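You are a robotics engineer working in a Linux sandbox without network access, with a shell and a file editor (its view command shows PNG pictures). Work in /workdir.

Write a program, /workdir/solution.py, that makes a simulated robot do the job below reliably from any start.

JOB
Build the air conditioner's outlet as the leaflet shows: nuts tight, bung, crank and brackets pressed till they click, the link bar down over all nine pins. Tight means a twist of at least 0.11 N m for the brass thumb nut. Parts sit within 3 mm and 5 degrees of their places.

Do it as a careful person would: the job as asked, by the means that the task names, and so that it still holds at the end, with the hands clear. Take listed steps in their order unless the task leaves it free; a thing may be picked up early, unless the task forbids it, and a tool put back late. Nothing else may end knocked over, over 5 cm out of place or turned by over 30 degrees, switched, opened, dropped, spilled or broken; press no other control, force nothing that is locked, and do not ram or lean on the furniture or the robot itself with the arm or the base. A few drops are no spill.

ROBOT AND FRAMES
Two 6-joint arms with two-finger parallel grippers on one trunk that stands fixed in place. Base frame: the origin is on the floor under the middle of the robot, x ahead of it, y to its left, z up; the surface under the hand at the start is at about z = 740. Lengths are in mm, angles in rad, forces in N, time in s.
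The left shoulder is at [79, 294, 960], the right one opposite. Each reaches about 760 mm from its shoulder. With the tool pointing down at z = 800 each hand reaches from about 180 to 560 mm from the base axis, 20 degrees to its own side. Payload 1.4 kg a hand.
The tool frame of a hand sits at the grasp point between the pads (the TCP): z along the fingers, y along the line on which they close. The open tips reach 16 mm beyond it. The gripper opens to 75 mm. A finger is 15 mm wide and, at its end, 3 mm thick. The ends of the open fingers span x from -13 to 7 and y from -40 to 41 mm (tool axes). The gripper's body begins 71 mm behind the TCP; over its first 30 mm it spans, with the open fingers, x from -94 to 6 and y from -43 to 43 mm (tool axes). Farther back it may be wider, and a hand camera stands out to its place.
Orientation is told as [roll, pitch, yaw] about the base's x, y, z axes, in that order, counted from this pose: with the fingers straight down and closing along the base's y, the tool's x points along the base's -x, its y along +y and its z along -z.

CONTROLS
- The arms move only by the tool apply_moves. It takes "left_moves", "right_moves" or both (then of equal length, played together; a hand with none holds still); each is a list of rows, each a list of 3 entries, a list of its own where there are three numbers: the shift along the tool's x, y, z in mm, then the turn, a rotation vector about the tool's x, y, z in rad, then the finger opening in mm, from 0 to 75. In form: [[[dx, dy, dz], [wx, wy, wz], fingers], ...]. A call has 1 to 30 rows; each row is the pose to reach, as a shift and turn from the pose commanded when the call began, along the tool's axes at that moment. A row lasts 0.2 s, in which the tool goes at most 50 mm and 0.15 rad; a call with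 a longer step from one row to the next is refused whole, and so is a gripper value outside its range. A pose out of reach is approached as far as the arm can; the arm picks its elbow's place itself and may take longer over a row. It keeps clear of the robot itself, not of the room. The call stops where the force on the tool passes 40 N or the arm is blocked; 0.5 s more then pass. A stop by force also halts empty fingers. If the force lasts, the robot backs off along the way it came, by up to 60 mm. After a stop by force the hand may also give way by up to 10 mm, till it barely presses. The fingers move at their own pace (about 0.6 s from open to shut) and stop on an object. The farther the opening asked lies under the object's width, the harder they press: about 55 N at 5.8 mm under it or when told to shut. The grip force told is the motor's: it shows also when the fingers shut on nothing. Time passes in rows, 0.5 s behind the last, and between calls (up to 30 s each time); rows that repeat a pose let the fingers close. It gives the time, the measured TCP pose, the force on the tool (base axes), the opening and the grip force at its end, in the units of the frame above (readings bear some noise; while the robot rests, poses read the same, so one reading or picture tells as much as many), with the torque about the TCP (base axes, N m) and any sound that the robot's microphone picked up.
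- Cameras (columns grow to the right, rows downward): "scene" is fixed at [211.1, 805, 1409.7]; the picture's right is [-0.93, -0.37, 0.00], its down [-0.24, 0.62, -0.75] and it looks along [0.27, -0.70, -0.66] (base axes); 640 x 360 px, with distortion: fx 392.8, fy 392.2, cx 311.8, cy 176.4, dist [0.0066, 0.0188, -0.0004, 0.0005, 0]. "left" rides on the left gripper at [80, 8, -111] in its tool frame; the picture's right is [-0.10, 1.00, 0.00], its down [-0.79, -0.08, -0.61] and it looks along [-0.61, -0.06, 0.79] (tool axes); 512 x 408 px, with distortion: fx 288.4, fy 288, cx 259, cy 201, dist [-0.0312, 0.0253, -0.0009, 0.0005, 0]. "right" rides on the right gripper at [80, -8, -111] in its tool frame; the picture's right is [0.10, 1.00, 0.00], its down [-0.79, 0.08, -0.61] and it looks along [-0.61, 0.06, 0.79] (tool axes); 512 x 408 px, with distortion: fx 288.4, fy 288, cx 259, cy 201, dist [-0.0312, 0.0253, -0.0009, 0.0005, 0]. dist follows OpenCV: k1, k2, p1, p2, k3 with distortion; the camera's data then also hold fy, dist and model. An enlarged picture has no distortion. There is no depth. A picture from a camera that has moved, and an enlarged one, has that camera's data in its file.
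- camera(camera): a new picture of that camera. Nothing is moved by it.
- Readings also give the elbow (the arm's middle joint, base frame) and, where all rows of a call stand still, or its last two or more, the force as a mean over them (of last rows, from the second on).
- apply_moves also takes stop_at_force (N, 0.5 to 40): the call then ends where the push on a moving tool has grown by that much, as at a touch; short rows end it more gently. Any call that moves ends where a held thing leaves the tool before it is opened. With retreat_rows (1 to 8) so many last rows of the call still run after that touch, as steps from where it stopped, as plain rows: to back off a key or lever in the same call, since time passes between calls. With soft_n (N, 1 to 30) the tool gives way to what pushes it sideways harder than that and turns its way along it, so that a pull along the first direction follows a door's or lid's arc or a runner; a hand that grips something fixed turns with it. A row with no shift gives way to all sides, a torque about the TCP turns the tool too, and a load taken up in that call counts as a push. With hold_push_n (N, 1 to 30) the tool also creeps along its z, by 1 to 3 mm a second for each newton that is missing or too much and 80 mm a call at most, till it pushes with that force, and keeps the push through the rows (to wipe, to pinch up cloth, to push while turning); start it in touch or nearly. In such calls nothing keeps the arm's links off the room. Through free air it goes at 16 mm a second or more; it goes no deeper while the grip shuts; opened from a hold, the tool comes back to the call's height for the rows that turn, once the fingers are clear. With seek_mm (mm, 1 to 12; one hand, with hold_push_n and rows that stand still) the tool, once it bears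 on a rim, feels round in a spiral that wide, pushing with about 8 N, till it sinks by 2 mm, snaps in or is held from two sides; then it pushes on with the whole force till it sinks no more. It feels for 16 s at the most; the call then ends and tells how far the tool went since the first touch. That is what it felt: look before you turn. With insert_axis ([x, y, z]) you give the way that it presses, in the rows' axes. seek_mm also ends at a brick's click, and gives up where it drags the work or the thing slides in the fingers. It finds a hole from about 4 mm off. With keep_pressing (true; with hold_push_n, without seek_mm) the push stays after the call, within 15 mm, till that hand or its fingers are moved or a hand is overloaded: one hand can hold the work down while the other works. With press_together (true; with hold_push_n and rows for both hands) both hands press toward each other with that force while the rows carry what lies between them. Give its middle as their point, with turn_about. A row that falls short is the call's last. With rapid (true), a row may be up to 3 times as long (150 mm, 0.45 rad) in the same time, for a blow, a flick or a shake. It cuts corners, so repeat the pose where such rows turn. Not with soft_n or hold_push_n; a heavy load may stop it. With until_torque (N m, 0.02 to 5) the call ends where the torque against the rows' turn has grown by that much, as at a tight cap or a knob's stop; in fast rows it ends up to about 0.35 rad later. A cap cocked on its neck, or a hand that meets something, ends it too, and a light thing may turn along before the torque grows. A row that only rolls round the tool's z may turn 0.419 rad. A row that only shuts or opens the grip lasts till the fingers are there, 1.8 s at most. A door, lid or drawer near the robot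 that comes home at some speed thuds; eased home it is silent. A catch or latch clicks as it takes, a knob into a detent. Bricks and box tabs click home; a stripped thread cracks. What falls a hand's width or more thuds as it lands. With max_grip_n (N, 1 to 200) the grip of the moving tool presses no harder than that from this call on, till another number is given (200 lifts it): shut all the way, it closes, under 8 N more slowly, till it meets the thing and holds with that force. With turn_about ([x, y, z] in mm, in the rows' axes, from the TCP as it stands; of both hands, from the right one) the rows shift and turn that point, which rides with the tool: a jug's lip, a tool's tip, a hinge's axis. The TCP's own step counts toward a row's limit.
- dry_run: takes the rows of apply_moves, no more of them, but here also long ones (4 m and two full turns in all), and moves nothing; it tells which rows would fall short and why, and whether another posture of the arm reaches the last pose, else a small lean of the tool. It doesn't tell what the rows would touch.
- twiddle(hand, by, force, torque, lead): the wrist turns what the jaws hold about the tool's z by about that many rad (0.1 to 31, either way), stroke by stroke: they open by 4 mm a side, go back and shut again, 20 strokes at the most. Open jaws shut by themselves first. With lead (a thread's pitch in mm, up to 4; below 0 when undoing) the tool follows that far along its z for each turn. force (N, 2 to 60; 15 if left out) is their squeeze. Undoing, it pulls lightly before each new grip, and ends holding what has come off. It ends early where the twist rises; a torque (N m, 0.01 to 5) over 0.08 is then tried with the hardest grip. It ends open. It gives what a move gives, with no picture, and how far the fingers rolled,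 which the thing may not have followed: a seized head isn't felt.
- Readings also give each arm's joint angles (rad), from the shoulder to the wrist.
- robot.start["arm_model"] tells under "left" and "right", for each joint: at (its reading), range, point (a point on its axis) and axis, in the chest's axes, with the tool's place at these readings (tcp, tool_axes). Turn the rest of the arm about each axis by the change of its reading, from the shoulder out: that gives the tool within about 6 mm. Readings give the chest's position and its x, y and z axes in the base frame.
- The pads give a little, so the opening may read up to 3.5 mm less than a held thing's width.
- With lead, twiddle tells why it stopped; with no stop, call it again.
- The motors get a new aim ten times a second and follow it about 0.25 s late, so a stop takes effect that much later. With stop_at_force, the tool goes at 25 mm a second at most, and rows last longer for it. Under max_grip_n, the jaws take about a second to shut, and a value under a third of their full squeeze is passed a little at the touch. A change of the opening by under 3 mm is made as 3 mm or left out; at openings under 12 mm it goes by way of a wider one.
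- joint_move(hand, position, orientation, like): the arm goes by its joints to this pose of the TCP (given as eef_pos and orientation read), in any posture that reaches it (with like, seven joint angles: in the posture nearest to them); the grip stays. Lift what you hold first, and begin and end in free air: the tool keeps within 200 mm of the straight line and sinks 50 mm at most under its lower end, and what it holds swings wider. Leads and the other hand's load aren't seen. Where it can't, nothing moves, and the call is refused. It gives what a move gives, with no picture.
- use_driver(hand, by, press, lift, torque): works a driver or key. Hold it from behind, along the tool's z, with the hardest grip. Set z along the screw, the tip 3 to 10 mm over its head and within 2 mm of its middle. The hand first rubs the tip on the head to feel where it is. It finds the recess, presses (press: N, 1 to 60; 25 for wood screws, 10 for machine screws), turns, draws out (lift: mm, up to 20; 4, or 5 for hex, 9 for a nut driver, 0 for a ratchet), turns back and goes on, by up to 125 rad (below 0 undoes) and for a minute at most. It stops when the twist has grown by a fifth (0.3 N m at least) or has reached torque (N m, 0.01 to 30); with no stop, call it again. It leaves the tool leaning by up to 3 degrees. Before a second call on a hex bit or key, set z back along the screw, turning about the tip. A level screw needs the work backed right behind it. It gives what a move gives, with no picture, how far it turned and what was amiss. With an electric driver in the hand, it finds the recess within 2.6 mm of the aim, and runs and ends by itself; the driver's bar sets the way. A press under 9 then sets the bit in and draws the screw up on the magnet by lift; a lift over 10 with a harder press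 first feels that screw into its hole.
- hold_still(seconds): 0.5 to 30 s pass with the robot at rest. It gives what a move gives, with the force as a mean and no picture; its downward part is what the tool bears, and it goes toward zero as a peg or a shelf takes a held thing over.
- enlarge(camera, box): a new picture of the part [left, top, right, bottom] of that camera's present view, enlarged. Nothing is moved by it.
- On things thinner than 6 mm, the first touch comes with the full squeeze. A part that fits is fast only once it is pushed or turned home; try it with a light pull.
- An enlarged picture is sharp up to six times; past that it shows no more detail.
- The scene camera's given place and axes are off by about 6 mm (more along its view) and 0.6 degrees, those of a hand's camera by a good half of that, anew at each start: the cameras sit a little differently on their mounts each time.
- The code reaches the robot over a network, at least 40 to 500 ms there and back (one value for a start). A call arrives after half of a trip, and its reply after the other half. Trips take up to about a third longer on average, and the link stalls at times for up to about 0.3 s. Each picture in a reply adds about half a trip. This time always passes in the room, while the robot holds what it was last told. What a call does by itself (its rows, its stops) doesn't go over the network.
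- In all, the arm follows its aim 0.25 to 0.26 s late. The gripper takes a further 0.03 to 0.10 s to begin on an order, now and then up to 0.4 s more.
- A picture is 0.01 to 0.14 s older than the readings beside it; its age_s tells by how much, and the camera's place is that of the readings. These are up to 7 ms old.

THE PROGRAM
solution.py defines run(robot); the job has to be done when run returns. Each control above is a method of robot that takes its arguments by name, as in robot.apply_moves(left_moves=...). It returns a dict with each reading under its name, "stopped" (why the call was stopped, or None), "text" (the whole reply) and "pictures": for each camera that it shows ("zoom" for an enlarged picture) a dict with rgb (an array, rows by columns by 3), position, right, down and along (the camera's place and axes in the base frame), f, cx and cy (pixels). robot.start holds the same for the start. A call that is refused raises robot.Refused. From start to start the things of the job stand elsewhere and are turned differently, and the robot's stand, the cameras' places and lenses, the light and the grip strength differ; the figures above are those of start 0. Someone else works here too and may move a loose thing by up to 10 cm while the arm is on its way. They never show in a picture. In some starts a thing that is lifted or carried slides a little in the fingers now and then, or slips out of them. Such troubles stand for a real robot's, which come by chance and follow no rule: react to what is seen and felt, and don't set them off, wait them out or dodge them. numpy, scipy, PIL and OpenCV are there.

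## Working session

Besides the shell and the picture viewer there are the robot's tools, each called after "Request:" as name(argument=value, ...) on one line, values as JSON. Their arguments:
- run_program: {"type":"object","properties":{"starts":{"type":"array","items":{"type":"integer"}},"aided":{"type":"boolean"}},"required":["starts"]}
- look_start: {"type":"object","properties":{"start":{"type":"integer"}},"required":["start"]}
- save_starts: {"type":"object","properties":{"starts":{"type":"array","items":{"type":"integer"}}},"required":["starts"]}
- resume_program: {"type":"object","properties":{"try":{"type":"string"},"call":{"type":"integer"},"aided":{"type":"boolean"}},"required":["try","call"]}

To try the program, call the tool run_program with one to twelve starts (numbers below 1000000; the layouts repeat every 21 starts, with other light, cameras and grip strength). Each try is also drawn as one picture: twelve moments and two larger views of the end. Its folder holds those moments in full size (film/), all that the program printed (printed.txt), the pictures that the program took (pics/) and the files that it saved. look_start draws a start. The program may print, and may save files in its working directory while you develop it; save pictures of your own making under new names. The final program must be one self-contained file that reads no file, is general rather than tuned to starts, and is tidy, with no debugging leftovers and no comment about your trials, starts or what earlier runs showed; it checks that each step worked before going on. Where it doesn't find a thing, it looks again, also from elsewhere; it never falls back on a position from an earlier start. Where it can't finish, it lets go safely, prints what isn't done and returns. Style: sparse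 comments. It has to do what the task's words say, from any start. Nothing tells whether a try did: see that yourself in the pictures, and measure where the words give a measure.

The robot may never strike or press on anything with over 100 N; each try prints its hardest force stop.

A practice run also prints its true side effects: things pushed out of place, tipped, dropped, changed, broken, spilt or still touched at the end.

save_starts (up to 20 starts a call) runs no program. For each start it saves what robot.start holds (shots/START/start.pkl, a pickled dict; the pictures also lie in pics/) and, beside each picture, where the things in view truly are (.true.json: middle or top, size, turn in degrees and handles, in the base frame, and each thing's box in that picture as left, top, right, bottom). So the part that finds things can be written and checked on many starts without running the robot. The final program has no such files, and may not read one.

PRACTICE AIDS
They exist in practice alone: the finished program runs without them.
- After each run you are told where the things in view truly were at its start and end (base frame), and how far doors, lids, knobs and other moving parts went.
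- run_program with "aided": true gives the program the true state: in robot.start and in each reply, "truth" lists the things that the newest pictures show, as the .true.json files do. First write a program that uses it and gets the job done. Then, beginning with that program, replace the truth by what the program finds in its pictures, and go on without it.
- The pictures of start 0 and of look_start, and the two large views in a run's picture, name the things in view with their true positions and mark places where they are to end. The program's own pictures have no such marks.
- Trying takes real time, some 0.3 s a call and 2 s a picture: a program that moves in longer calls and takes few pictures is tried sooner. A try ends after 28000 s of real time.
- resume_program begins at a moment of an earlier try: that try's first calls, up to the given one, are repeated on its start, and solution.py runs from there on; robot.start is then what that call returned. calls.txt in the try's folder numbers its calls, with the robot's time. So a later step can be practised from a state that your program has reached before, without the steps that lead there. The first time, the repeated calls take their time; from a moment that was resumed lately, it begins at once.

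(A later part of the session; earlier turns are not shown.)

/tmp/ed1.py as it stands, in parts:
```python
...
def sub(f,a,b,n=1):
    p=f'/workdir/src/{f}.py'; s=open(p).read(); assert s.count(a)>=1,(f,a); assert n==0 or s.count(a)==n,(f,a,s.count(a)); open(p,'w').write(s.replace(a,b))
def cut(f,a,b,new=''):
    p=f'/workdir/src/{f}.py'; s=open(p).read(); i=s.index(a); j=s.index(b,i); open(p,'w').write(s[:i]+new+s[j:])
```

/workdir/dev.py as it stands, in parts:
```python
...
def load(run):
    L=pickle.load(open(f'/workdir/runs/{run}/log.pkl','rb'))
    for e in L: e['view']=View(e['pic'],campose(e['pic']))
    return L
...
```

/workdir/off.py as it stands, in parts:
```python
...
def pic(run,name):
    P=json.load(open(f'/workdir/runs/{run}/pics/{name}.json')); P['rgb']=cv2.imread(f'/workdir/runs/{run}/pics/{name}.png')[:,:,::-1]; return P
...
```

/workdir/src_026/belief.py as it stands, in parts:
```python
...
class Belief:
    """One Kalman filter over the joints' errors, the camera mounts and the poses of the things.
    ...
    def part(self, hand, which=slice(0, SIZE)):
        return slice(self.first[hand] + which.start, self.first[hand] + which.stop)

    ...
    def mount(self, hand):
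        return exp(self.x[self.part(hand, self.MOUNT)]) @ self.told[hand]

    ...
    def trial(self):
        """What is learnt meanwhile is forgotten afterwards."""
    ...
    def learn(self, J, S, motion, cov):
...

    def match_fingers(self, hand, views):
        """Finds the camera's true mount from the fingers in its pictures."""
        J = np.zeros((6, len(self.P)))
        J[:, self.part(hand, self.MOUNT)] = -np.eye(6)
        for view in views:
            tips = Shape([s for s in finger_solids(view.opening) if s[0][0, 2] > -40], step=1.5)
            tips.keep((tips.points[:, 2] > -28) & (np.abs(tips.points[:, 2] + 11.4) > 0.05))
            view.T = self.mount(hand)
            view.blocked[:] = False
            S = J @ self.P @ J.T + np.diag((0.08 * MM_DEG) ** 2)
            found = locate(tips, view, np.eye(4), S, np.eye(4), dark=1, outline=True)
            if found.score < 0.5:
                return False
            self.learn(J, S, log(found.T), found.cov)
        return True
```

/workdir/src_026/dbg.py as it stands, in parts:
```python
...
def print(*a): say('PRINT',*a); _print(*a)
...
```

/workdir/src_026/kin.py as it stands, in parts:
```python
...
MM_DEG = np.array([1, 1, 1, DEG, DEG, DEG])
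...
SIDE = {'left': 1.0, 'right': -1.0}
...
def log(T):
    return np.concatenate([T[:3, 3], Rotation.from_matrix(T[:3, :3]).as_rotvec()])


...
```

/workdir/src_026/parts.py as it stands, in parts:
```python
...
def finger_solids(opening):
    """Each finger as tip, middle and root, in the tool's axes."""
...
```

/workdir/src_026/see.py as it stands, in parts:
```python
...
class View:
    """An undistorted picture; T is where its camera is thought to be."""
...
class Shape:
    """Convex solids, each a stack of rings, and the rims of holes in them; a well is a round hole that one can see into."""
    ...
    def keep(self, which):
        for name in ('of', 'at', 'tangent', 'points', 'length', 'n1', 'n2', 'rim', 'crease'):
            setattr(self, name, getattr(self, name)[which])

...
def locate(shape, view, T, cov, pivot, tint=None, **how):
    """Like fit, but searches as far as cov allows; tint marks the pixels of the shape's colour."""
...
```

```bash
cd /workdir; cat src/parts.py; cat t_fing.py; cat off.py; cat lg.sh mk.sh
```

```text
# ---------------------------------------------------------------- what the things look like

ACROSS = rot_z(math.pi / 2) @ rot_x(math.pi / 2)
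RAIL_Y, RAIL_TOP = 13.0, 15.0
VANE_X = [-185.0 + 40 * i for i in range(8)]
STUD_X = (132.0, 184.0)
MOTOR_X = 158.0
DRAIN = (-20.0, 42.0)
SOCKETS = ((-195.0, -39.0), (195.0, -39.0))
MOTOR_HOLE = (45.0, 0.0)
BAR_HOLES = [-171.5 + 40 * i for i in range(8)] + [171.5]
VANE_NESTS = [(x, y) for x in (-120, -40, 40, 120) for y in (-22, 22)]


def base_shape():
    solids = [block(-205, 205, -63, 63.3, 3.9, 4.2), block(-205, 111.9, 2, 24, 4.2, RAIL_TOP),
              block(-205, 111.7, 60.2, 63.35, 4.2, 22.4), rod(9.1, 4.2, 13.1, DRAIN)]
    holes = [level(circle(4.3, 16, (x, RAIL_Y)), RAIL_TOP) for x in VANE_X] + [level(circle(5.2, 20, DRAIN), 13.1)]
    for x, y in SOCKETS:
        solids.append(block(x - 9, x + 9, y - 15.9, y + 15.9, 4.2, 15, 2))
        holes.append(level(oblong(x - 4.3, x + 4.3, y - 10.3, y + 10.3), 15))
    for x in STUD_X:
        solids += [rod(5.9, 4.2, 22, (x, RAIL_Y)), turned([(2.55, 22), (2.55, 37), (2.0, 37.9)], (x, RAIL_Y))]
    return Shape(solids, holes, 2.5)


def vane_shape():
    blade = np.array([[21.3, 12.1], [21.3, 55.6], [1.9, 55.6], [-22.8, 43.7], [-24.85, 39.5], [-24.85, 19.2],
                      [-19.9, 12.1]])
    return Shape([turned([(2.7, 0), (3.88, 1.3), (3.88, 9.85)]), rod(9, 9.85, 11.85), moved(ACROSS, slab(blade, -1.24, 1.24)),
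                  rod(4.6, 52.4, 55.8, (0, 17)), turned([(2.18, 55.8), (2.18, 64.1), (0.5, 67)], (0, 17))], step=1.2)


def crank_shape():
    return Shape([rod(6.5, 0, 35), block(-4.7, 4.7, 0, 21.6, 29.2, 34.99, 4),
                  turned([(2.2, 35), (2.2, 43), (0.6, 46)], (0, 17))], step=1)


def bracket_shape():
    tenon = [level(oblong(d - 4, 4 - d, d - 10, 10 - d), z) for d, z in ((1.35, 0), (0, 1.3), (0, 10.25))]
    prongs = [[level(oblong(d - 5.9, 5.9 - d, y + d - 4.8, y + 4.8 - d), z) for d, z in ((0, 22.2), (0, 32.9), (2.1, 35))]
              for y in (10.2, -10.2)]
    return Shape([tenon, block(-5.9, 5.9, -15, 15, 10.25, 22.2)] + prongs, step=1)


def motor_shape():
    round_end, square_end = oblong(-33, 33, -7, 7, 6), oblong(-33, 33, -7, 7, 3.5)
    plate = np.vstack([round_end[:5], square_end[5:15], round_end[15:]])
    return Shape([turned([(13.3, 0), (14.1, 1.1), (14.1, 19.4)]), slab(plate, 19.0, 19.4),
                  turned([(2.41, 19.4), (2.41, 30.6), (1.9, 31.1)])],
                 [level(circle(3.17, 16, (x, 0)), 19.4) for x in (-26, 26)], step=1)


def bung_shape():
    return Shape([turned([(3.9, 0), (4.95, 1.1), (4.95, 7.5)]), turned([(8.5, 7.5), (8.5, 17.6), (7.5, 18.6)])], step=1)


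def nut_shape():
    return Shape([rod(6.3, 0, 4.75), turned([(9.92, 4.75), (9.92, 13.05), (9.2, 14)])], [level(circle(2.8, 16), 14)], step=1)


def bar_shape():
    blocks = [block(x - 11.7, x + 11.7, -6.9, 6.9, 4.9, 10.6) for x in (-111.5, -31.5, 48.5)]
    return Shape([block(-180, 180, -7, 7, 0, 4.9, 3.5)] + blocks,
                 [level(circle(2.93, 16, (x, 0)), 4.9) for x in BAR_HOLES])


def louvre_shape():
    y = np.linspace(1, -1, 9)
    section = np.vstack([np.column_stack([21 * y, 1.1 + 7.5 * (1 - y * y)]), [[-21, 0], [21, 0]]])
    return Shape([moved(ACROSS, slab(section, -186, 186)), block(186, 203, -5, 5, 0, 6), block(-203, -186, -5, 5, 0, 6)])


def rack_shape():
    return Shape([block(-150, 150, -62, 62, 0, 7.5)] + [block(x - 2.5, x + 2.5, -60, 60, 7.5, 18) for x in (-120, 120)],
                 step=4)


def vane_block_shape():
    return Shape([block(-150, 150, -45, 45, 0, 15)], [level(circle(4.4, 16, p), 15) for p in VANE_NESTS], step=3)


def parts_block_shape():
    holes = [circle(5.5, 16, (-115, 25)), circle(14.8, 24, MOTOR_HOLE)]
    holes += [oblong(104.5, 125.5, y - 4.5, y + 4.5) for y in (-25, 25)]
    return Shape([block(-150, 150, -52, 52, 0, 15, 2.5), rod(2.4, 15, 25, (-115, -25))],
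                 [level(h, 15) for h in holes], step=3, well=level(holes[1], 15))


def finger_solids(opening):
    """Each finger as tip, middle and root, in the tool's axes."""
    solids = []
    for side in (1, -1):
        def ring(z, x0, x1, y0, y1):
            return level(oblong(x0, x1, *sorted(side * (opening / 2 + 0.14 + y) for y in (y0, y1))), z)
        knee, middle = ring(-11.4, -26.2, 6.8, 0, 7.5), ring(-33, -49.1, 7.3, 2.6, 16)
        solids += [[knee, ring(15, -6.3, 7, 0, 2.7), ring(16, -3.1, 5.6, 0, 2.4)], [middle, knee],
                   [ring(-54, -84, 7.5, 4, 25), middle]]
    return solids


def gripper_solids(opening):
    reach = max(opening / 2 + 28, 44)
    return finger_solids(opening) + [block(-96, 8, -reach, reach, -72, -52), block(-96, 8, -46, 46, -92, -72)]


def leaflet_shape():
    return Shape([moved(rot_x(-29 * DEG), block(-210, 210, 0, 1, 0, 297))], step=8)


BEAM = Shape([block(-80, 165, y, y + 43, 793, 853) for y in range(-430, 430, 43)], step=500)
MAT, DARK, PALE, WOOD, BRASS, ORANGE, RED, BLUE = range(1, 9)


class Kind:
    """A sort of thing. ups are the directions in it that can point up when it is at rest, turn is the
    angle after which it looks the same (0: round), and blur and scale_blur tell how far one
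    picture's fit may be off (mm and degrees; share of the distance)."""

    def __init__(self, name, shape, colour, count=1, ups=((0, 0, 1),), turn=360, dark=0,
                 blur=(0.1, 0.1, 0.1, 0.7, 0.7, 0.5), scale_blur=0.006):
        self.name, self.shape, self.colour, self.count, self.turn = name, shape, colour, count, turn
        self.blur, self.scale_blur, self.dark = vec(*blur), scale_blur, dark
        self.low, self.high = shape.corners.min(0), shape.corners.max(0)
        self.middle, self.radius = (self.low + self.high) / 2, np.linalg.norm(self.high - self.low) / 2
        self.rests = [self.set_down(pose(R=Rotation.align_vectors([UP], [unit(vec(*up))])[0].as_matrix())) for up in ups]
        self.leanings = [self.set_down(turn(a * DEG) @ pose(R=rest[:3, :3]))
                         for rest in self.rests for turn in (rot_x, rot_y) for a in (-25, 25)]

    def set_down(self, R):
        """The pose with that turn in which it rests over the origin."""
        return shift(*-apply(R, self.middle)[:2], -apply(R, self.shape.corners)[:, 2].min()) @ R


LARGE = dict(blur=(0.12, 0.12, 0.12, 0.06, 0.06, 0.03), scale_blur=0.001)
LONG = dict(blur=(0.1, 0.1, 0.1, 0.15, 0.15, 0.03), scale_blur=0.001)
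ROUGH = dict(blur=(0.5, 0.5, 0.5, 0.2, 0.2, 0.2))
ANY_WAY = ((0, 0, 1), (1, 0, 0), (0, 0, -1))
BASE = Kind('base', base_shape(), PALE, **LARGE)
LEAFLET = Kind('leaflet', leaflet_shape(), PALE, blur=(3, 3, 3, 1, 1, 1), scale_blur=0.02)
RACK = Kind('rack', rack_shape(), WOOD, turn=180, **ROUGH)
VANE_BLOCK = Kind('vane block', vane_block_shape(), WOOD, turn=180, blur=(0.2, 0.2, 0.2, 0.1, 0.1, 0.1), scale_blur=0.003)
PARTS_BLOCK = Kind('parts block', parts_block_shape(), WOOD, **ROUGH)
BAR = Kind('link bar', bar_shape(), BLUE, **LONG)
LOUVRE = Kind('louvre', louvre_shape(), PALE, turn=180, **LONG)
BUNG = Kind('bung', bung_shape(), RED, ups=ANY_WAY, turn=0)
MOTOR = Kind('motor', motor_shape(), PALE)
NUT = Kind('nut', nut_shape(), BRASS, 2, ANY_WAY, turn=0)
CRANK = Kind('crank', crank_shape(), ORANGE,
             ups=[(0, 0, 1)] + [(math.sin(a * DEG), math.cos(a * DEG), 0) for a in (96, -96, 60, -60, 30, -30, 0)] +
             [(0, -0.89, 0.46), (0, 0.42, -0.89)])
VANE = Kind('vane', vane_shape(), DARK, 8, ((0, 0, 1), (0.98, 0.13, -0.15), (-0.98, 0.13, -0.15)), dark=1)
BRACKET = Kind('bracket', bracket_shape(), PALE, 2, ANY_WAY + ((0, 1, 0),), turn=180)
SMALL = (BUNG, NUT, CRANK, BRACKET, MOTOR, VANE)
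CLICKING = (BUNG, CRANK, BRACKET)
KINDS = SMALL + (BASE, LEAFLET, RACK, VANE_BLOCK, PARTS_BLOCK, BAR, LOUVRE)
BOARDS = {BASE: 4.2, RACK: 7.5, VANE_BLOCK: 15.0, PARTS_BLOCK: 15.0}
# Places in a board at which parts rest at another height: x, y, radius and that height.
HOLLOWS = {BASE: [(x, RAIL_Y, 12, RAIL_TOP) for x in VANE_X] + [(x, RAIL_Y, 6, 28.3) for x in STUD_X] +
                 [(MOTOR_X, RAIL_Y, 12, 28.0), (*DRAIN, 5, 9.5)] + [(x, y, 10, 7.5) for x, y in SOCKETS],
           VANE_BLOCK: [(x, y, 6, 5.0) for x, y in VANE_NESTS],
           PARTS_BLOCK: [(-115, 25, 7, 7.5), (*MOTOR_HOLE, 15, 4.0), (115, 25, 10, 4.7), (115, -25, 10, 4.7)]}


class Thing:
    def __init__(self, kind, T=None, seat=None):
        self.kind, self.T, self.seat, self.worth = kind, T, seat, 0.0
        self.held = self.lodged = self.fast = False

    def middle(self):
        return apply(self.T, self.kind.middle)


# The leaflet's steps: the part, its places on the base, and how far it goes in from the first touch.
STEPS = ((BUNG, [shift(*DRAIN, 5.6)], 7.5),
         (MOTOR, [shift(MOTOR_X, RAIL_Y, 3.9)], 15.8),
         (NUT, [shift(x, RAIL_Y, 23.3) for x in STUD_X], 14.6),
         (CRANK, [shift(MOTOR_X, RAIL_Y, 25.6)], 9.3),
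         (VANE, [shift(x, RAIL_Y, 5) for x in VANE_X[3::-1]], 10.0),
         (VANE, [shift(x, RAIL_Y, 5) for x in VANE_X[:3:-1]], 10.0),
         (BAR, [shift(-13.5, RAIL_Y + 17, 60.8)], 11.2),
         (BRACKET, [shift(x, y, 4.7) for x, y in SOCKETS], 10.3),
         (LOUVRE, [shift(0, SOCKETS[0][1], 26.9)], 12.8))
Task = collections.namedtuple('Task', 'kind seat entry')
TASKS = [Task(kind, seat, entry) for kind, seats, entry in STEPS for seat in seats]
from off import *
import glob
def replay(run,show=False):
    names=sorted(os.path.basename(f)[:-4] for f in glob.glob(f'runs/{run}/pics/*.png')); names=[n for n in names if not n.startswith('000')]
    out=[]; ims=[]
    st=pickle.load(open('shots/0/start.pkl','rb'))
    for hand in SIDE:
        i=next((i for i,n in enumerate(names[:-2]) if n.endswith(hand) and names[i+1].endswith('zoom') and names[i+2].endswith('zoom')),None)
        if i is None: continue
        B=Belief(st); row=[]
        J=np.zeros((6,len(B.P))); J[:,B.part(hand,B.MOUNT)]=-np.eye(6)
        for n in names[i:i+3]:
            view=View(pic(run,n),B.mount(hand))
            tips=Shape([s for s in finger_solids(75.1) if s[0][0,2]>-40],step=1.5)
            tips.keep((tips.points[:,2]>-28)&(np.abs(tips.points[:,2]+11.4)>0.05))
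            S=J@B.P@J.T+np.diag((0.08*MM_DEG)**2)
            f=locate(tips,view,np.eye(4),S,np.eye(4),dark=1,outline=True); row.append('%.2f'%f.score)
            B.learn(J,S,log(f.T),f.cov)
            if show:
                im=(255*(view.raw[:,:,::-1]/255.)**.6).astype(np.uint8).copy()
                for p in edge_points(tips,view,f.T,True)[1]: cv2.circle(im,tuple(np.round(p*8).astype(int)),6,(0,0,255),-1,cv2.LINE_AA,3)
                ims.append(im[:408])
        out.append(hand[0]+' '+' '.join(row)+' '+str((B.x[B.part(hand,B.MOUNT)]/MM_DEG).round(1)))
    if show: cv2.imwrite('v/a.jpg',np.hstack(ims[:3]))
    return out
if __name__=='__main__':
    print(replay('026_start60',True))
    for r in sorted(glob.glob('runs/02[4-6]_start*')): print(r[5:],replay(r[5:]))
from dev import *
from truth import things
import time
def prep(run):
    L=load(run); told={}
    for e in L:
        h=e['hand']; v=e['view']; v.hand=h
        if h not in told: told[h]=inv(read_pose(h,e['read']))@campose(e['pic'])
        v.read=campose(e['pic'])@inv(told[h]); v.q=read_joints(h,e['read']); v.opening=e['read'][h+'_opening']
    return L
def startof(run): return pickle.load(open('/workdir/shots/%s/start.pkl'%run.split('start')[1],'rb'))
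def block_view(B,v):
    v.T=B.mount(v.hand); v.blocked=silhouette(gripper_solids(v.opening),v,np.eye(4),3)
def calibrated(run):
    L=prep(run); B=Belief(startof(run))
    for h in SIDE: B.match_fingers(h,[e['view'] for e in L if e['hand']==h and e['name'] in('g75','gz75','gz20')])
    tr=[t for t in L[0]['truth'] if t['name']=='air outlet base'][0]; base=Thing(BASE); B.put(base,pose(tr['centre'][:2]+[740])@rot_z(tr['yaw']*DEG),(1,1,.2,.05,.05,1))
    V=[e['view'] for e in L if e['name'] in('base','survey')]
    for v in V:
        block_view(B,v); B.move_to(v.hand,v.q); f=B.match(v,base)
        if f.amount>10 and f.score>.5: B.accept(v,f)
    for v in V: v.T=B.camera(v)
    return B,base,V,L
def mosaic(V,z=745,x0=150,x1=850,y0=-560,y1=640,k=1):
    ys,xs=np.meshgrid(np.arange(y1,y0,-1/k),np.arange(x1,x0,-1/k)); P=np.stack([xs,ys,0*xs+z],-1)
    best=np.zeros(xs.shape); im=np.zeros(xs.shape+(3,),np.uint8)
    for v in V:
        uv=v.project(P); r=v.T[:3,3]-P; w=(r[...,2]/np.linalg.norm(r,axis=2))*v.free(uv)*(apply(inv(v.T),P)[...,2]>30)
        m=w>best; im[m]=sample(v.raw,uv)[m]; best=np.maximum(best,w)
    return im[:,:,::-1].copy()
if __name__=='__main__':
    mont([mosaic(calibrated(r)[2]) for r in sys.argv[1:]],1,'v/a.png')
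def pic(run,name):
    P=json.load(open(f'/workdir/runs/{run}/pics/{name}.json')); P['rgb']=cv2.imread(f'/workdir/runs/{run}/pics/{name}.png')[:,:,::-1]; return P
def runof(s): return f'008_start{s}' if s<10 else f'016_start{s}'
#!/bin/bash
# lg.sh run from_pattern nlines [exclude]
awk -v p="$2" 'f||$0~p{f=1;print}' /workdir/runs/$1/out.txt | grep -v "trim${4:+\\|$4}" | head -n $3 | sed 's/; the commanded.*//; s/(the readings.*//; s/  */ /g' | cut -c1-170
#!/bin/bash
# ./mk.sh "{start:[steps]}"  -> debug build
python - "$1" <<'P'
import pickle,sys
only=eval(sys.argv[1] or '{}')
tab=[(pickle.load(open(f'/workdir/shots/{s%21}/start.pkl','rb')),v) for s,v in only.items()]
tab=[(st['left_eef_pos']+st['right_eef_pos'],v) for st,v in tab]
src=''.join(open(f'/workdir/src/{f}.py').read() for f in ('kin see parts belief arm scene plan job dbg '+__import__('os').environ.get('X','')).split())
if tab: src+=f"\ndef ONLY(st):\n    d,v=min(((np.abs(np.array(p)-(list(st['left_eef_pos'])+list(st['right_eef_pos']))).max(),v) for p,v in {tab}),key=lambda x:x[0])\n    return v if d<12 else None\n"
open('/workdir/solution.py','w').write(src)
P
python -m pyflakes solution.py 2>/dev/null; python -c "import ast;ast.parse(open('/workdir/solution.py').read())"
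```

```bash
cd /workdir; cat /tmp/ed1.py; cat > /tmp/e.py <<'E'
exec(open('/tmp/ed1.py').read())
cut('belief','    def match_fingers','@@END@@','') if False else None
s=open('/workdir/src/belief.py').read()
i=s.index('    def match_fingers')
s=s[:i]+'''    def fit_fingers(self, hand, views, deeper):
        """The fingers' worst fit in these pictures, if the camera is first thought to sit that much deeper."""
        J, scores = np.zeros((6, len(self.P))), []
        k = self.part(hand, self.MOUNT)
        J[:, k] = -np.eye(6)
        self.x[k][:3] += deeper * self.told[hand][:3, 2]
        for view in views:
            tips = Shape([s for s in finger_solids(view.opening) if s[0][0, 2] > -40], step=1.5)
            tips.keep((tips.points[:, 2] > -28) & (np.abs(tips.points[:, 2] + 11.4) > 0.05))
            view.T = self.mount(hand)
            view.blocked[:] = False
            S = J @ self.P @ J.T + np.diag((0.08 * MM_DEG) ** 2)
            found = locate(tips, view, np.eye(4), S, np.eye(4), dark=1, outline=True)
            self.learn(J, S, log(found.T), found.cov)
            scores.append(found.score)
        return min(scores)

    def match_fingers(self, hand, views):
        """Finds the camera's true mount from the fingers in its pictures."""
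        scores = {}
        for deeper in (0, 6, -6, 12, -12):
            if max(scores.values(), default=0) < 0.8:
                with self.trial():
                    scores[deeper] = self.fit_fingers(hand, views, deeper)
        best = max(scores, key=scores.get)
        return scores[best] > 0.55 and self.fit_fingers(hand, views, best) > 0
'''
open('/workdir/src/belief.py','w').write(s)
E
python /tmp/e.py
cat > t_fing.py <<'E'
from off import *
import glob
def replay(run):
    names=sorted(os.path.basename(f)[:-4] for f in glob.glob(f'runs/{run}/pics/*.png')); names=[n for n in names if not n.startswith('000')]
    out=[]
    st=pickle.load(open('shots/0/start.pkl','rb'))
    for hand in SIDE:
        i=next((i for i,n in enumerate(names[:-2]) if n.endswith(hand) and names[i+1].endswith('zoom') and names[i+2].endswith('zoom')),None)
        if i is None: continue
        B=Belief(st); V=[View(pic(run,n),B.mount(hand)) for n in names[i:i+3]]
        for v in V: v.opening=75.1
        row=[]
        for d in (0,6,-6,12,-12):
            with B.trial(): row.append('%.2f'%B.fit_fingers(hand,V,d))
        r=B.match_fingers(hand,V)
        out.append(hand[0]+' '+' '.join(row)+' %s '%r+str((B.x[B.part(hand,B.MOUNT)]/MM_DEG).round(1)))
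    return out
if __name__=='__main__':
    for r in sorted(glob.glob('runs/02[4-6]_start*')): print(r[5:],replay(r[5:]),flush=True)
E
time python t_fing.py
```

```text
import re
def sub(f,a,b,n=1):
    p=f'/workdir/src/{f}.py'; s=open(p).read(); assert s.count(a)>=1,(f,a); assert n==0 or s.count(a)==n,(f,a,s.count(a)); open(p,'w').write(s.replace(a,b))
def cut(f,a,b,new=''):
    p=f'/workdir/src/{f}.py'; s=open(p).read(); i=s.index(a); j=s.index(b,i); open(p,'w').write(s[:i]+new+s[j:])
024_start20 ['l 0.95 0.95 0.95 0.95 0.08 True [-2.   1.3  2.2 -0.1  0.  -0.1]', 'r 0.92 0.92 0.92 0.92 0.00 True [ 2.7 -2.1  2.5 -0.   0.  -0. ]']
024_start21 ['l 0.95 0.95 0.95 0.95 0.03 True [ 1.7 -2.1 -6.5 -0.  -0.2  0.3]', 'r 0.92 0.92 0.92 0.92 0.92 True [-0.5  0.  -4.  -0.2 -0.2 -0. ]']
024_start22 ['l 0.94 0.94 0.94 0.94 0.94 True [ 1.3  1.3 -4.1  0.1  0.2  0. ]', 'r 0.90 0.90 0.90 0.90 0.03 True [-0.2  1.5  2.5 -0.2 -0.2 -0.2]']
024_start26 ['l 0.97 0.97 0.95 0.97 0.94 True [ 1.   0.2  1.3 -0.2  0.1  0.1]', 'r 0.95 0.95 0.95 0.95 0.95 True [ 0.5 -2.8 -0.9  0.1  0.   0.1]']
024_start27 ['l 0.85 0.85 0.85 0.85 0.87 True [ 2.8  0.7 -2.8 -0.3  0.2  0.2]', 'r 0.97 0.97 0.97 0.97 0.97 True [ 6.2 -4.  -5.  -0.   0.4 -0.1]']
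024_start29 ['l 0.88 0.88 0.88 0.88 0.00 True [ 0.4 -3.4  4.8  0.3  0.1 -0.1]', 'r 0.92 0.92 0.94 0.90 0.05 True [-0.4 -2.1 -0.7  0.6  0.1 -0.4]']
024_start30 ['l 0.86 0.86 0.08 0.86 0.09 True [-7.2 -1.3  5.4 -0.2  0.1  0.1]', 'r 0.98 0.98 0.98 0.98 0.98 True [ 4.4  6.2 -6.8  0.  -0.1  0. ]']
024_start33 ['l 0.95 0.95 0.95 0.95 0.16 True [ 2.5  2.5 -2.5 -0.2  0.1  0.2]', 'r 0.94 0.94 0.94 0.92 0.94 True [ 1.6  0.1 -3.3 -0.1  0.4  0. ]']
024_start34 ['l 0.95 0.95 0.95 0.95 0.95 True [ 0.8  0.5  2.4 -0.1  0.3 -0.1]', 'r 0.82 0.82 0.82 0.82 0.82 True [ 1.5  1.3 -3.   0.2  0.1 -0. ]']
024_start36 ['l 0.97 0.97 0.97 0.97 0.02 True [-0.1 -1.6  2.2 -0.1  0.   0. ]', 'r 0.95 0.95 0.95 0.95 0.23 True [-1.5  0.7  2.3 -0.   0.1 -0. ]']
024_start37 ['l 0.98 0.98 0.98 0.98 0.98 True [-0.2 -5.9 -1.5 -0.2  0.2  0.2]', 'r 0.95 0.95 0.97 0.95 0.02 True [-2.7  0.3  2.1  0.3  0.5 -0.2]']
024_start39 ['l 0.90 0.89 0.92 0.89 0.03 True [ 0.9 -0.5 -3.1  0.2  0.   0.3]', 'r 0.89 0.89 0.89 0.89 0.01 True [-3.6 -3.5 -1.4  0.  -0.3 -0.1]']
025_start10 ['l 0.95 0.95 0.95 0.95 0.03 True [-1.4 -2.1  1.2  0.2  0.1 -0. ]', 'r 0.94 0.94 0.94 0.94 0.02 True [-1.3  2.2  2.8  0.1  0.4 -0. ]']
025_start11 ['l 0.78 0.78 0.78 0.78 0.78 True [ 2.9  0.4 -1.6  0.1  0.1 -0.1]', 'r 0.93 0.93 0.05 0.93 0.09 True [-5.7 -1.8  4.4  0.1 -0.1  0.2]']
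025_start14 ['l 0.90 0.90 0.92 0.90 0.06 True [ 1.8 -1.1 -0.1  0.3  0.3  0.2]', 'r 0.92 0.90 0.90 0.90 0.90 True [ 1.1 -3.1 -0.9 -0.1 -0.1  0. ]']
025_start17 ['l 0.95 0.95 0.95 0.95 0.95 True [ 4.7  3.3 -2.9 -0.   0.1  0.1]', 'r 0.93 0.91 0.93 0.91 0.17 True [ 0.3  0.2  7.4  0.3  0.1 -0.2]']
025_start19 ['l 0.95 0.95 0.95 0.93 0.95 True [ 5.4  0.3 -1.5 -0.2  0.4  0.3]', 'r 0.97 0.97 0.98 0.97 0.98 True [ 2.8 -0.1 -3.6  0.1  0.1  0.1]']
025_start2 ['l 0.95 0.95 0.95 0.95 0.02 True [-0.3 -0.9 -0.8  0.   0.3  0. ]', 'r 0.86 0.86 0.86 0.86 0.00 True [-2.8 -1.3  4.8 -0.2 -0.1 -0. ]']
025_start20 ['l 0.95 0.95 0.95 0.95 0.08 True [-2.   1.2  2.2 -0.1  0.  -0.1]', 'r 0.88 0.88 0.88 0.88 0.02 True [ 2.7 -2.1  2.5  0.   0.   0. ]']
025_start3 ['l 0.93 0.93 0.93 0.93 0.93 True [ 4.6  3.5 -1.   0.2  0.  -0.2]', 'r 0.87 0.87 0.87 0.87 0.03 True [ 1.2 -2.2  0.9  0.2 -0.2 -0.3]']
025_start4 ['l 0.90 0.90 0.90 0.89 0.90 True [ 6.3 -5.2 -3.6 -0.1  0.2  0.1]', 'r 0.96 0.96 0.96 0.96 0.96 True [ 2.6 -0.5 -1.3  0.2  0.2  0. ]']
025_start7 ['l 0.95 0.95 0.95 0.95 0.02 True [-1.7  2.1  0.1  0.1 -0.4  0.1]', 'r 0.93 0.93 0.93 0.93 0.93 True [ 0.8  0.7  1.4 -0.2  0.2 -0.1]']
026_start42 ['l 0.97 0.97 0.97 0.97 0.03 True [ 1.  -4.5 -0.4 -0.1  0.1  0.1]', 'r 0.89 0.89 0.14 0.89 0.22 True [-7.  -1.   4.9 -0.   0.1 -0.1]']
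026_start44 ['l 0.97 0.97 0.05 0.97 0.02 True [-1.2 -2.5  5.4 -0.2  0.   0.3]', 'r 0.90 0.90 0.90 0.90 0.00 True [ 2.4 -2.2  2.1 -0.2  0.3  0.1]']
026_start45 ['l 0.93 0.93 0.93 0.93 0.93 True [ 4.1  1.5 -2.2  0.   0.4  0.1]', 'r 0.94 0.94 0.94 0.94 0.02 True [-1.9  0.8  2.9 -0.2 -0.1 -0.1]']
026_start46 ['l 0.91 0.90 0.92 0.89 0.08 True [-4.  -0.9  0.   0.2 -0.2 -0.2]', 'r 0.86 0.86 0.00 0.86 0.00 True [-3.4 -5.   2.2  0.  -0.1 -0. ]']
026_start47 ['l 0.98 0.98 0.98 0.96 0.98 True [ 6.7  1.7 -6.4 -0.2  0.   0.3]', 'r 0.94 0.94 0.94 0.94 0.94 True [ 0.1 -0.  -1.3  0.1  0.4 -0.3]']
026_start49 ['l 0.92 0.92 0.92 0.92 0.92 True [1.5 0.6 1.5 0.1 0.2 0.1]', 'r 0.94 0.94 0.94 0.95 0.94 True [-0.7  2.4 -4.3 -0.   0.2 -0. ]']
026_start51 ['l 0.95 0.95 0.95 0.94 0.97 True [ 1.2 -1.   1.5  0.3  0.2 -0. ]', 'r 0.90 0.90 0.90 0.90 0.11 True [ 3.   2.  -2.7 -0.2  0.   0. ]']
026_start54 ['l 0.92 0.89 0.92 0.89 0.09 True [-3.9 -2.4 -1.2 -0.2 -0.2  0.3]', 'r 0.94 0.94 0.94 0.94 0.06 True [-2.3 -1.4  2.2 -0.1  0.   0.3]']
026_start57 ['l 0.97 0.97 0.97 0.97 0.05 True [ 1.1 -1.4 -1.6  0.5  0.2 -0.1]', 'r 0.90 0.90 0.90 0.90 0.23 True [ 1.4  1.1  6.3 -0.1  0.4 -0.1]']
026_start59 ['l 0.93 0.92 0.93 0.90 0.93 True [2.8 1.  0.8 0.  0.2 0.3]', 'r 0.97 0.97 0.97 0.97 0.97 True [ 0.5  0.   0.4 -0.   0.2  0.2]']
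026_start60 ['l 0.10 0.82 0.07 0.82 0.08 True [-5.   1.6 10.6 -0.2  0.2  0.2]']
026_start62 ['l 0.93 0.92 0.06 0.92 0.05 True [-4.6 -4.7  6.7  0.1 -0.2  0.1]', 'r 0.95 0.95 0.95 0.93 0.93 True [ 3.5 -3.1 -2.1  0.2  0.3  0.1]']
real	0m30.380s
user	0m29.990s
sys	0m0.464s
```

```bash
cd /workdir; python - <<'E'
exec(open('/tmp/ed1.py').read())
sub('belief','(0, 6, -6, 12, -12)','(6, 0, 12, -6)')
E
./lg.sh 026_start45 'FIT louvre' 110 '  v[0-9]* held\|misfit'
```

```text
2482 c1366 FIT louvre [ 0. -39. 26.9] cpu428
2490 c1369 v487 see base 0.99/104 s3 [-1. 0.3 0.6 0.1 -0. -0. ] 
2490 c1369 v487 see louvre 1.00/101 s1 [-0.9 1. -0.1 0.3 -0. -0.3] 
2490 c1369 carry louvre right w42.0 cost4.5 from [433.1 -48.1 773. ] y-92 t15 to [515.1 -37.1 779.2] y-100 t15 base
2495 c1371 v488 see louvre 0.99/97 s3 [-0. -1.5 0.8 0.2 0.1 0.3] 
2498 c1373 v489 see louvre 1.00/90 s1 [-0.2 -0.2 0.1 0.1 0. 0.1] 
2500 c1375 v490 see louvre 1.00/105 s1 [ 0.1 -0. -0.3 0. -0. 0. ] 
2506 c1380 picked inhand [ 0.2 0. -0.7 -0.1 0.1 0. ]
2506 c1380 place w 40.8 55.8
2510 c1383 v492 see link bar 0.88/109 s2 [-0.8 1.7 -1.1 0.2 0.5 0.1] 
2510 c1383 v492 see base 1.00/5 s2 [ 0.7 -0.1 0.1 -0. -0.1 0. ] BAD
2510 c1384 v493 see link bar 0.91/111 s1 [-0.1 0.2 -0.3 0.2 0.3 0.1] 
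2510 c1384 v493 see base 1.00/5 s2 [ 0.7 -0.1 0.1 -0. -0.1 0. ] BAD
2510 c1384 at [ 0.4 -0.5 39.2] [-0.1 -0.4 0.2] F [-5.7 -2.3 -1.2]
2513 c1386 v494 see link bar 0.88/91 s1 [ 0.3 0.1 -0.1 0.3 0.2 0. ] 
2513 c1386 v494 see base 1.00/4 s1 [ 0.4 -0. 0.1 0. -0.1 0. ] BAD
2513 c1386 at [-0. -0.9 14.9] [-0.3 -0.2 -0.1] F [1.5 0.8 0. ]
2516 c1388 v495 see link bar 0.94/75 s0 [ 0.1 0.5 -0.4 0.5 0.3 0.2] 
2516 c1388 v495 see base 1.00/5 s1 [ 0.8 -0.2 -0. -0.1 -0.5 0. ] BAD
2516 c1388 at [0.2 0.3 4.3] [-0.1 0. -0.2] F [-4.7 -2.5 0.1]
2518 c1389 placed F [4.1 1.7 4.3]
2518 c1389 release w 40.8
2522 c1392 v496 see base 1.00/6 s0 [ 0.9 0.3 0.3 0. -0.1 0. ] BAD
2527 c1395 v497 see base 0.79/35 s0 [-0.6 -6.2 -0.1 -0. 0. -0.4] 
2539 c1398 v498 see base 0.89/113 s16 [11.3 0.7 4.2 0.2 -0.5 -0.3] 
2539 c1399 v499 see base 0.81/118 s0 [ 0. 0. 0.1 0. -0. 0. ] 
2539 c1399 v499 see louvre 0.57/159 s3 [0.1 0.1 0.2 0.3 3.4 0. ] BAD
2539 c1399 measure louvre None ray [ 2.8 -9.4 1.9] base [834.2 -99.1] -87.7
2543 c1402 v500 see base 0.83/83 s2 [ 1.5 -0.3 1.7 0. -0.2 -0.3] 
2543 c1403 v501 see base 0.81/83 s0 [-0.1 0.1 -0. -0. -0. -0. ] 
2543 c1403 v501 see louvre 0.59/152 s1 [-0.1 -0. 1.2 -0.3 -1.7 -0.1] BAD
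2543 c1403 measure louvre None ray [ 2.9 -9.2 2.8] base [834.6 -99.2] -87.9
2553 c1405 v502 see base 0.72/79 s3 [-1.7 -0.7 -0.9 -0. 0.1 -0.1] 
2553 c1406 v503 see base 0.80/76 s0 [ 0.3 0. -0.2 0. 0. 0. ] 
2553 c1406 v503 see louvre 0.55/152 s1 [ 0.2 -0.1 2.6 0.3 -0.2 -0.1] BAD
2553 c1406 measure louvre None ray [ 2.9 -9.1 3. ] base [833.9 -99.8] -87.9
2553 c1406 PRINT again: the louvre does not sit in its place
2561 c1408 v504 see base 0.76/79 s2 [ 0.3 0.1 0.3 -0.1 -0.1 0.1] 
2561 c1408 v504 see louvre 0.64/143 s93 [-33.5 -1.8 -5.4 -0.9 -3.6 -0.8] BAD
2567 c1410 v505 see base 0.80/78 s1 [-0.4 0.3 -0.4 -0. 0. 0. ] 
2567 c1410 v505 see louvre 0.64/142 s57 [-38. -1.6 -4.1 -1. -2.8 -0.8] BAD
2567 c1410 forget louvre [ 794.9 -101. 766.9] y92 t0
2567 c1410 PRINT again: the louvre is not where it seemed to be
2567 c1410 search louvre
2573 c1412 v506 see base 0.46/91 s0 [-0.1 -0.9 -0.2 -0. 0. -0.1] BAD
2577 c1414 v507 see base 0.45/93 s0 [-0. -0.3 -0.1 0. 0. -0.1] BAD
2647 c1455 thing base [ 835.7 -100.6 740.2] y-88 t0 w0.62
2647 c1455 thing vane block [504.2 238. 740.4] y0 t0 w0.86
2647 c1455 thing parts block [ 507.3 -340.2 740.2] y-0 t0 w0.96
2647 c1455 thing leaflet [758.5 -74.6 746. ] y-88 t1 w0.88
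2647 c1455 thing vane [ 848.7 -115.2 745.5] y-88 t0 w1.41
2647 c1455 thing vane [ 850.3 -154.7 745.4] y-88 t0 w1.37
2647 c1455 thing vane [846.8 -36.2 745.2] y-88 t1 w1.40
2647 c1455 thing vane [843.5 45.1 745.4] y-88 t0 w1.32
2647 c1455 thing vane [ 851.7 -194.7 745.4] y-88 t0 w1.40
2647 c1455 thing vane [845.2 4.5 745.1] y-88 t0 w1.37
2647 c1455 thing vane [841.6 84.9 745.6] y-87 t0 w1.32
2647 c1455 thing vane [847.6 -74.8 745.1] y-88 t0 w1.22
2647 c1455 thing bracket [ 803.5 -296.2 745.9] y-88 t1 w1.48
2647 c1455 thing motor [ 854.3 -257.9 744.6] y-87 t0 w0.00
2647 c1455 thing nut [ 853.5 -232.1 764.4] y-88 t0 w1.41
2647 c1455 thing crank [ 854.1 -258.1 766.5] y-88 t0 w1.50
2647 c1455 thing bung [877.1 -79.1 745.7] y-43 t1 w1.52
2647 c1455 thing link bar [865.7 -85.8 802.6] y-88 t1 w0.87
2647 c1455 thing rack [406.8 -50. 739.9] y88 t0 w0.88
2647 c1455 thing nut [ 855.3 -284.1 764.3] y-88 t0 w1.45
2647 c1455 thing bracket [789.6 93. 745.8] y-88 t0 w1.46
2647 c1455 thing louvre [514.5 -36. 767.2] y80 t2 w0.92
2660 c1458 v528 see vane block 0.94/45 s3 [ 1.1 -1.9 -1.1 -0.1 0. -0.2] 
2660 c1458 v528 see louvre 0.98/139 s1 [ 0.3 2.3 -0.1 0.2 -0. -0.1] 
2660 c1458 shortfall 0
2660 c1458 pull louvre 36 ('right', '[512.5 -35.5 793.5] y105 t15', array([-25., 0., 0.]))
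2691 c1459 ! r F [-6. -3.8 -1.3] M [0.04, -0.02, 0.01] z842.0 w 0.0
2695 c1460 ! r F [3.7 1.8 0.5] M [-0.04, 0.0, 0.05] z820.3 w 0.0
2696 c1461 ! r F [ 2.7 0.9 -0.3] M [0.02, 0.02, 0.0] z818.8 w 0.0
2696 c1462 v529 see louvre 1.00/89 s1 [ 0.9 -0.1 0. -0.1 -0.2 0.1] 
2699 c1463 ! r F [-3.8 -1.8 0.6] M [0.0, -0.03, 0.01] z796.8 w 0.0
2701 c1464 ! r F [ 4.9 -0.2 5.5] M [-0.1, 0.04, 0.01] z792.3 w 0.0
2704 c1465 ! r F [ 2. 0.1 -1.5] M [0.04, -0.04, -0.03] z786.8 w 0.0
2707 c1466 ! r F [ 7.4 2.4 -1.2] M [-0.04, 0.0, 0.05] z817.0 w 0.0
2712 c1469 v530 see vane block 0.93/39 s1 [ 0.7 -1.2 -0.9 -0.1 -0. -0.1] 
2712 c1469 v530 see louvre 0.99/137 s8 [25.6 0.5 -0.2 0.2 0.1 0.1] 
2712 c1469 shortfall 0
2712 c1469 pull louvre 36 ('right', '[513.2 -35. 793.2] y105 t15', array([-25., 0., 0.]))
2743 c1470 ! r F [-1.5 -1. 0. ] M [0.0, 0.0, 0.01] z842.4 w 0.0
2747 c1471 ! r F [-6.9 -2.6 0.1] M [-0.06, -0.05, 0.0] z819.3 w 0.0
2748 c1472 ! r F [-0.8 0. -0.5] M [0.0, -0.04, -0.01] z818.0 w 0.0
2748 c1473 v531 see louvre 1.00/88 s0 [-0.2 -0. -0. -0.1 0. 0.1] 
2751 c1474 ! r F [4.2 1.8 0.3] M [-0.05, 0.02, 0.0] z796.4 w 0.0
2753 c1475 ! r F [-4.3 -2.6 5.1] M [-0.11, -0.04, -0.05] z792.3 w 0.0
2756 c1476 ! r F [ 4.4 1.7 -0.9] M [0.0, -0.01, -0.01] z787.6 w 0.0
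2759 c1477 ! r F [-0.1 0.2 -1.5] M [0.0, -0.02, -0.03] z815.9 w 0.0
2764 c1480 v532 see vane block 0.93/39 s0 [ 0.2 -0.6 -0.4 -0. -0. 0. ] 
2764 c1480 v532 see louvre 0.99/138 s7 [23.3 0.6 0.1 0.1 -0. 0.1] 
2764 c1480 shortfall 0
2764 c1480 pull louvre 36 ('right', '[511.3 -34.4 793.4] y105 t15', array([-25., 0., 0.]))
2795 c1481 ! r F [6.7 4.7 0. ] M [-0.04, 0.04, -0.01] z843.5 w 0.0
2799 c1482 ! r F [-7.5 -2.6 0.7] M [-0.05, -0.04, 0.04] z820.6 w 0.0
2800 c1483 ! r F [ 4.9 1.8 -0.4] M [0.01, 0.01, 0.04] z817.9 w 0.0
2800 c1484 v533 see louvre 1.00/90 s0 [ 0.3 0. 0.3 -0.1 -0. 0. ] 
2803 c1485 ! r F [-6.1 -1.8 -0.2] M [-0.02, 0.0, 0.02] z798.2 w 0.0
2805 c1486 ! r F [4. 0. 5.9] M [-0.13, 0.01, 0.01] z792.4 w 0.0
2808 c1487 ! r F [-1.2 -1.3 0.3] M [0.0, 0.02, -0.03] z787.5 w 0.0
2811 c1488 ! r F [ 2.8 1.3 -0.4] M [-0.03, 0.02, 0.03] z816.3 w 0.0
2816 c1491 v534 see vane block 0.93/39 s1 [ 0.9 -1. -0.7 -0.1 -0. -0.1] 
2816 c1491 v534 see louvre 0.99/138 s8 [25.2 -0.2 -0.1 0.1 0. -0. ] 
2816 c1491 shortfall 0
2816 c1491 pull louvre 36 ('right', '[511.3 -34.6 793.4] y105 t15', array([-25., 0., 0.]))
2847 c1492 ! r F [ 6. 3.7 -0.5] M [-0.03, 0.0, 0.0] z843.1 w 0.0
2851 c1493 ! r F [-9.5 -2.7 1.1] M [0.04, 0.01, 0.0] z820.6 w 0.0
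```

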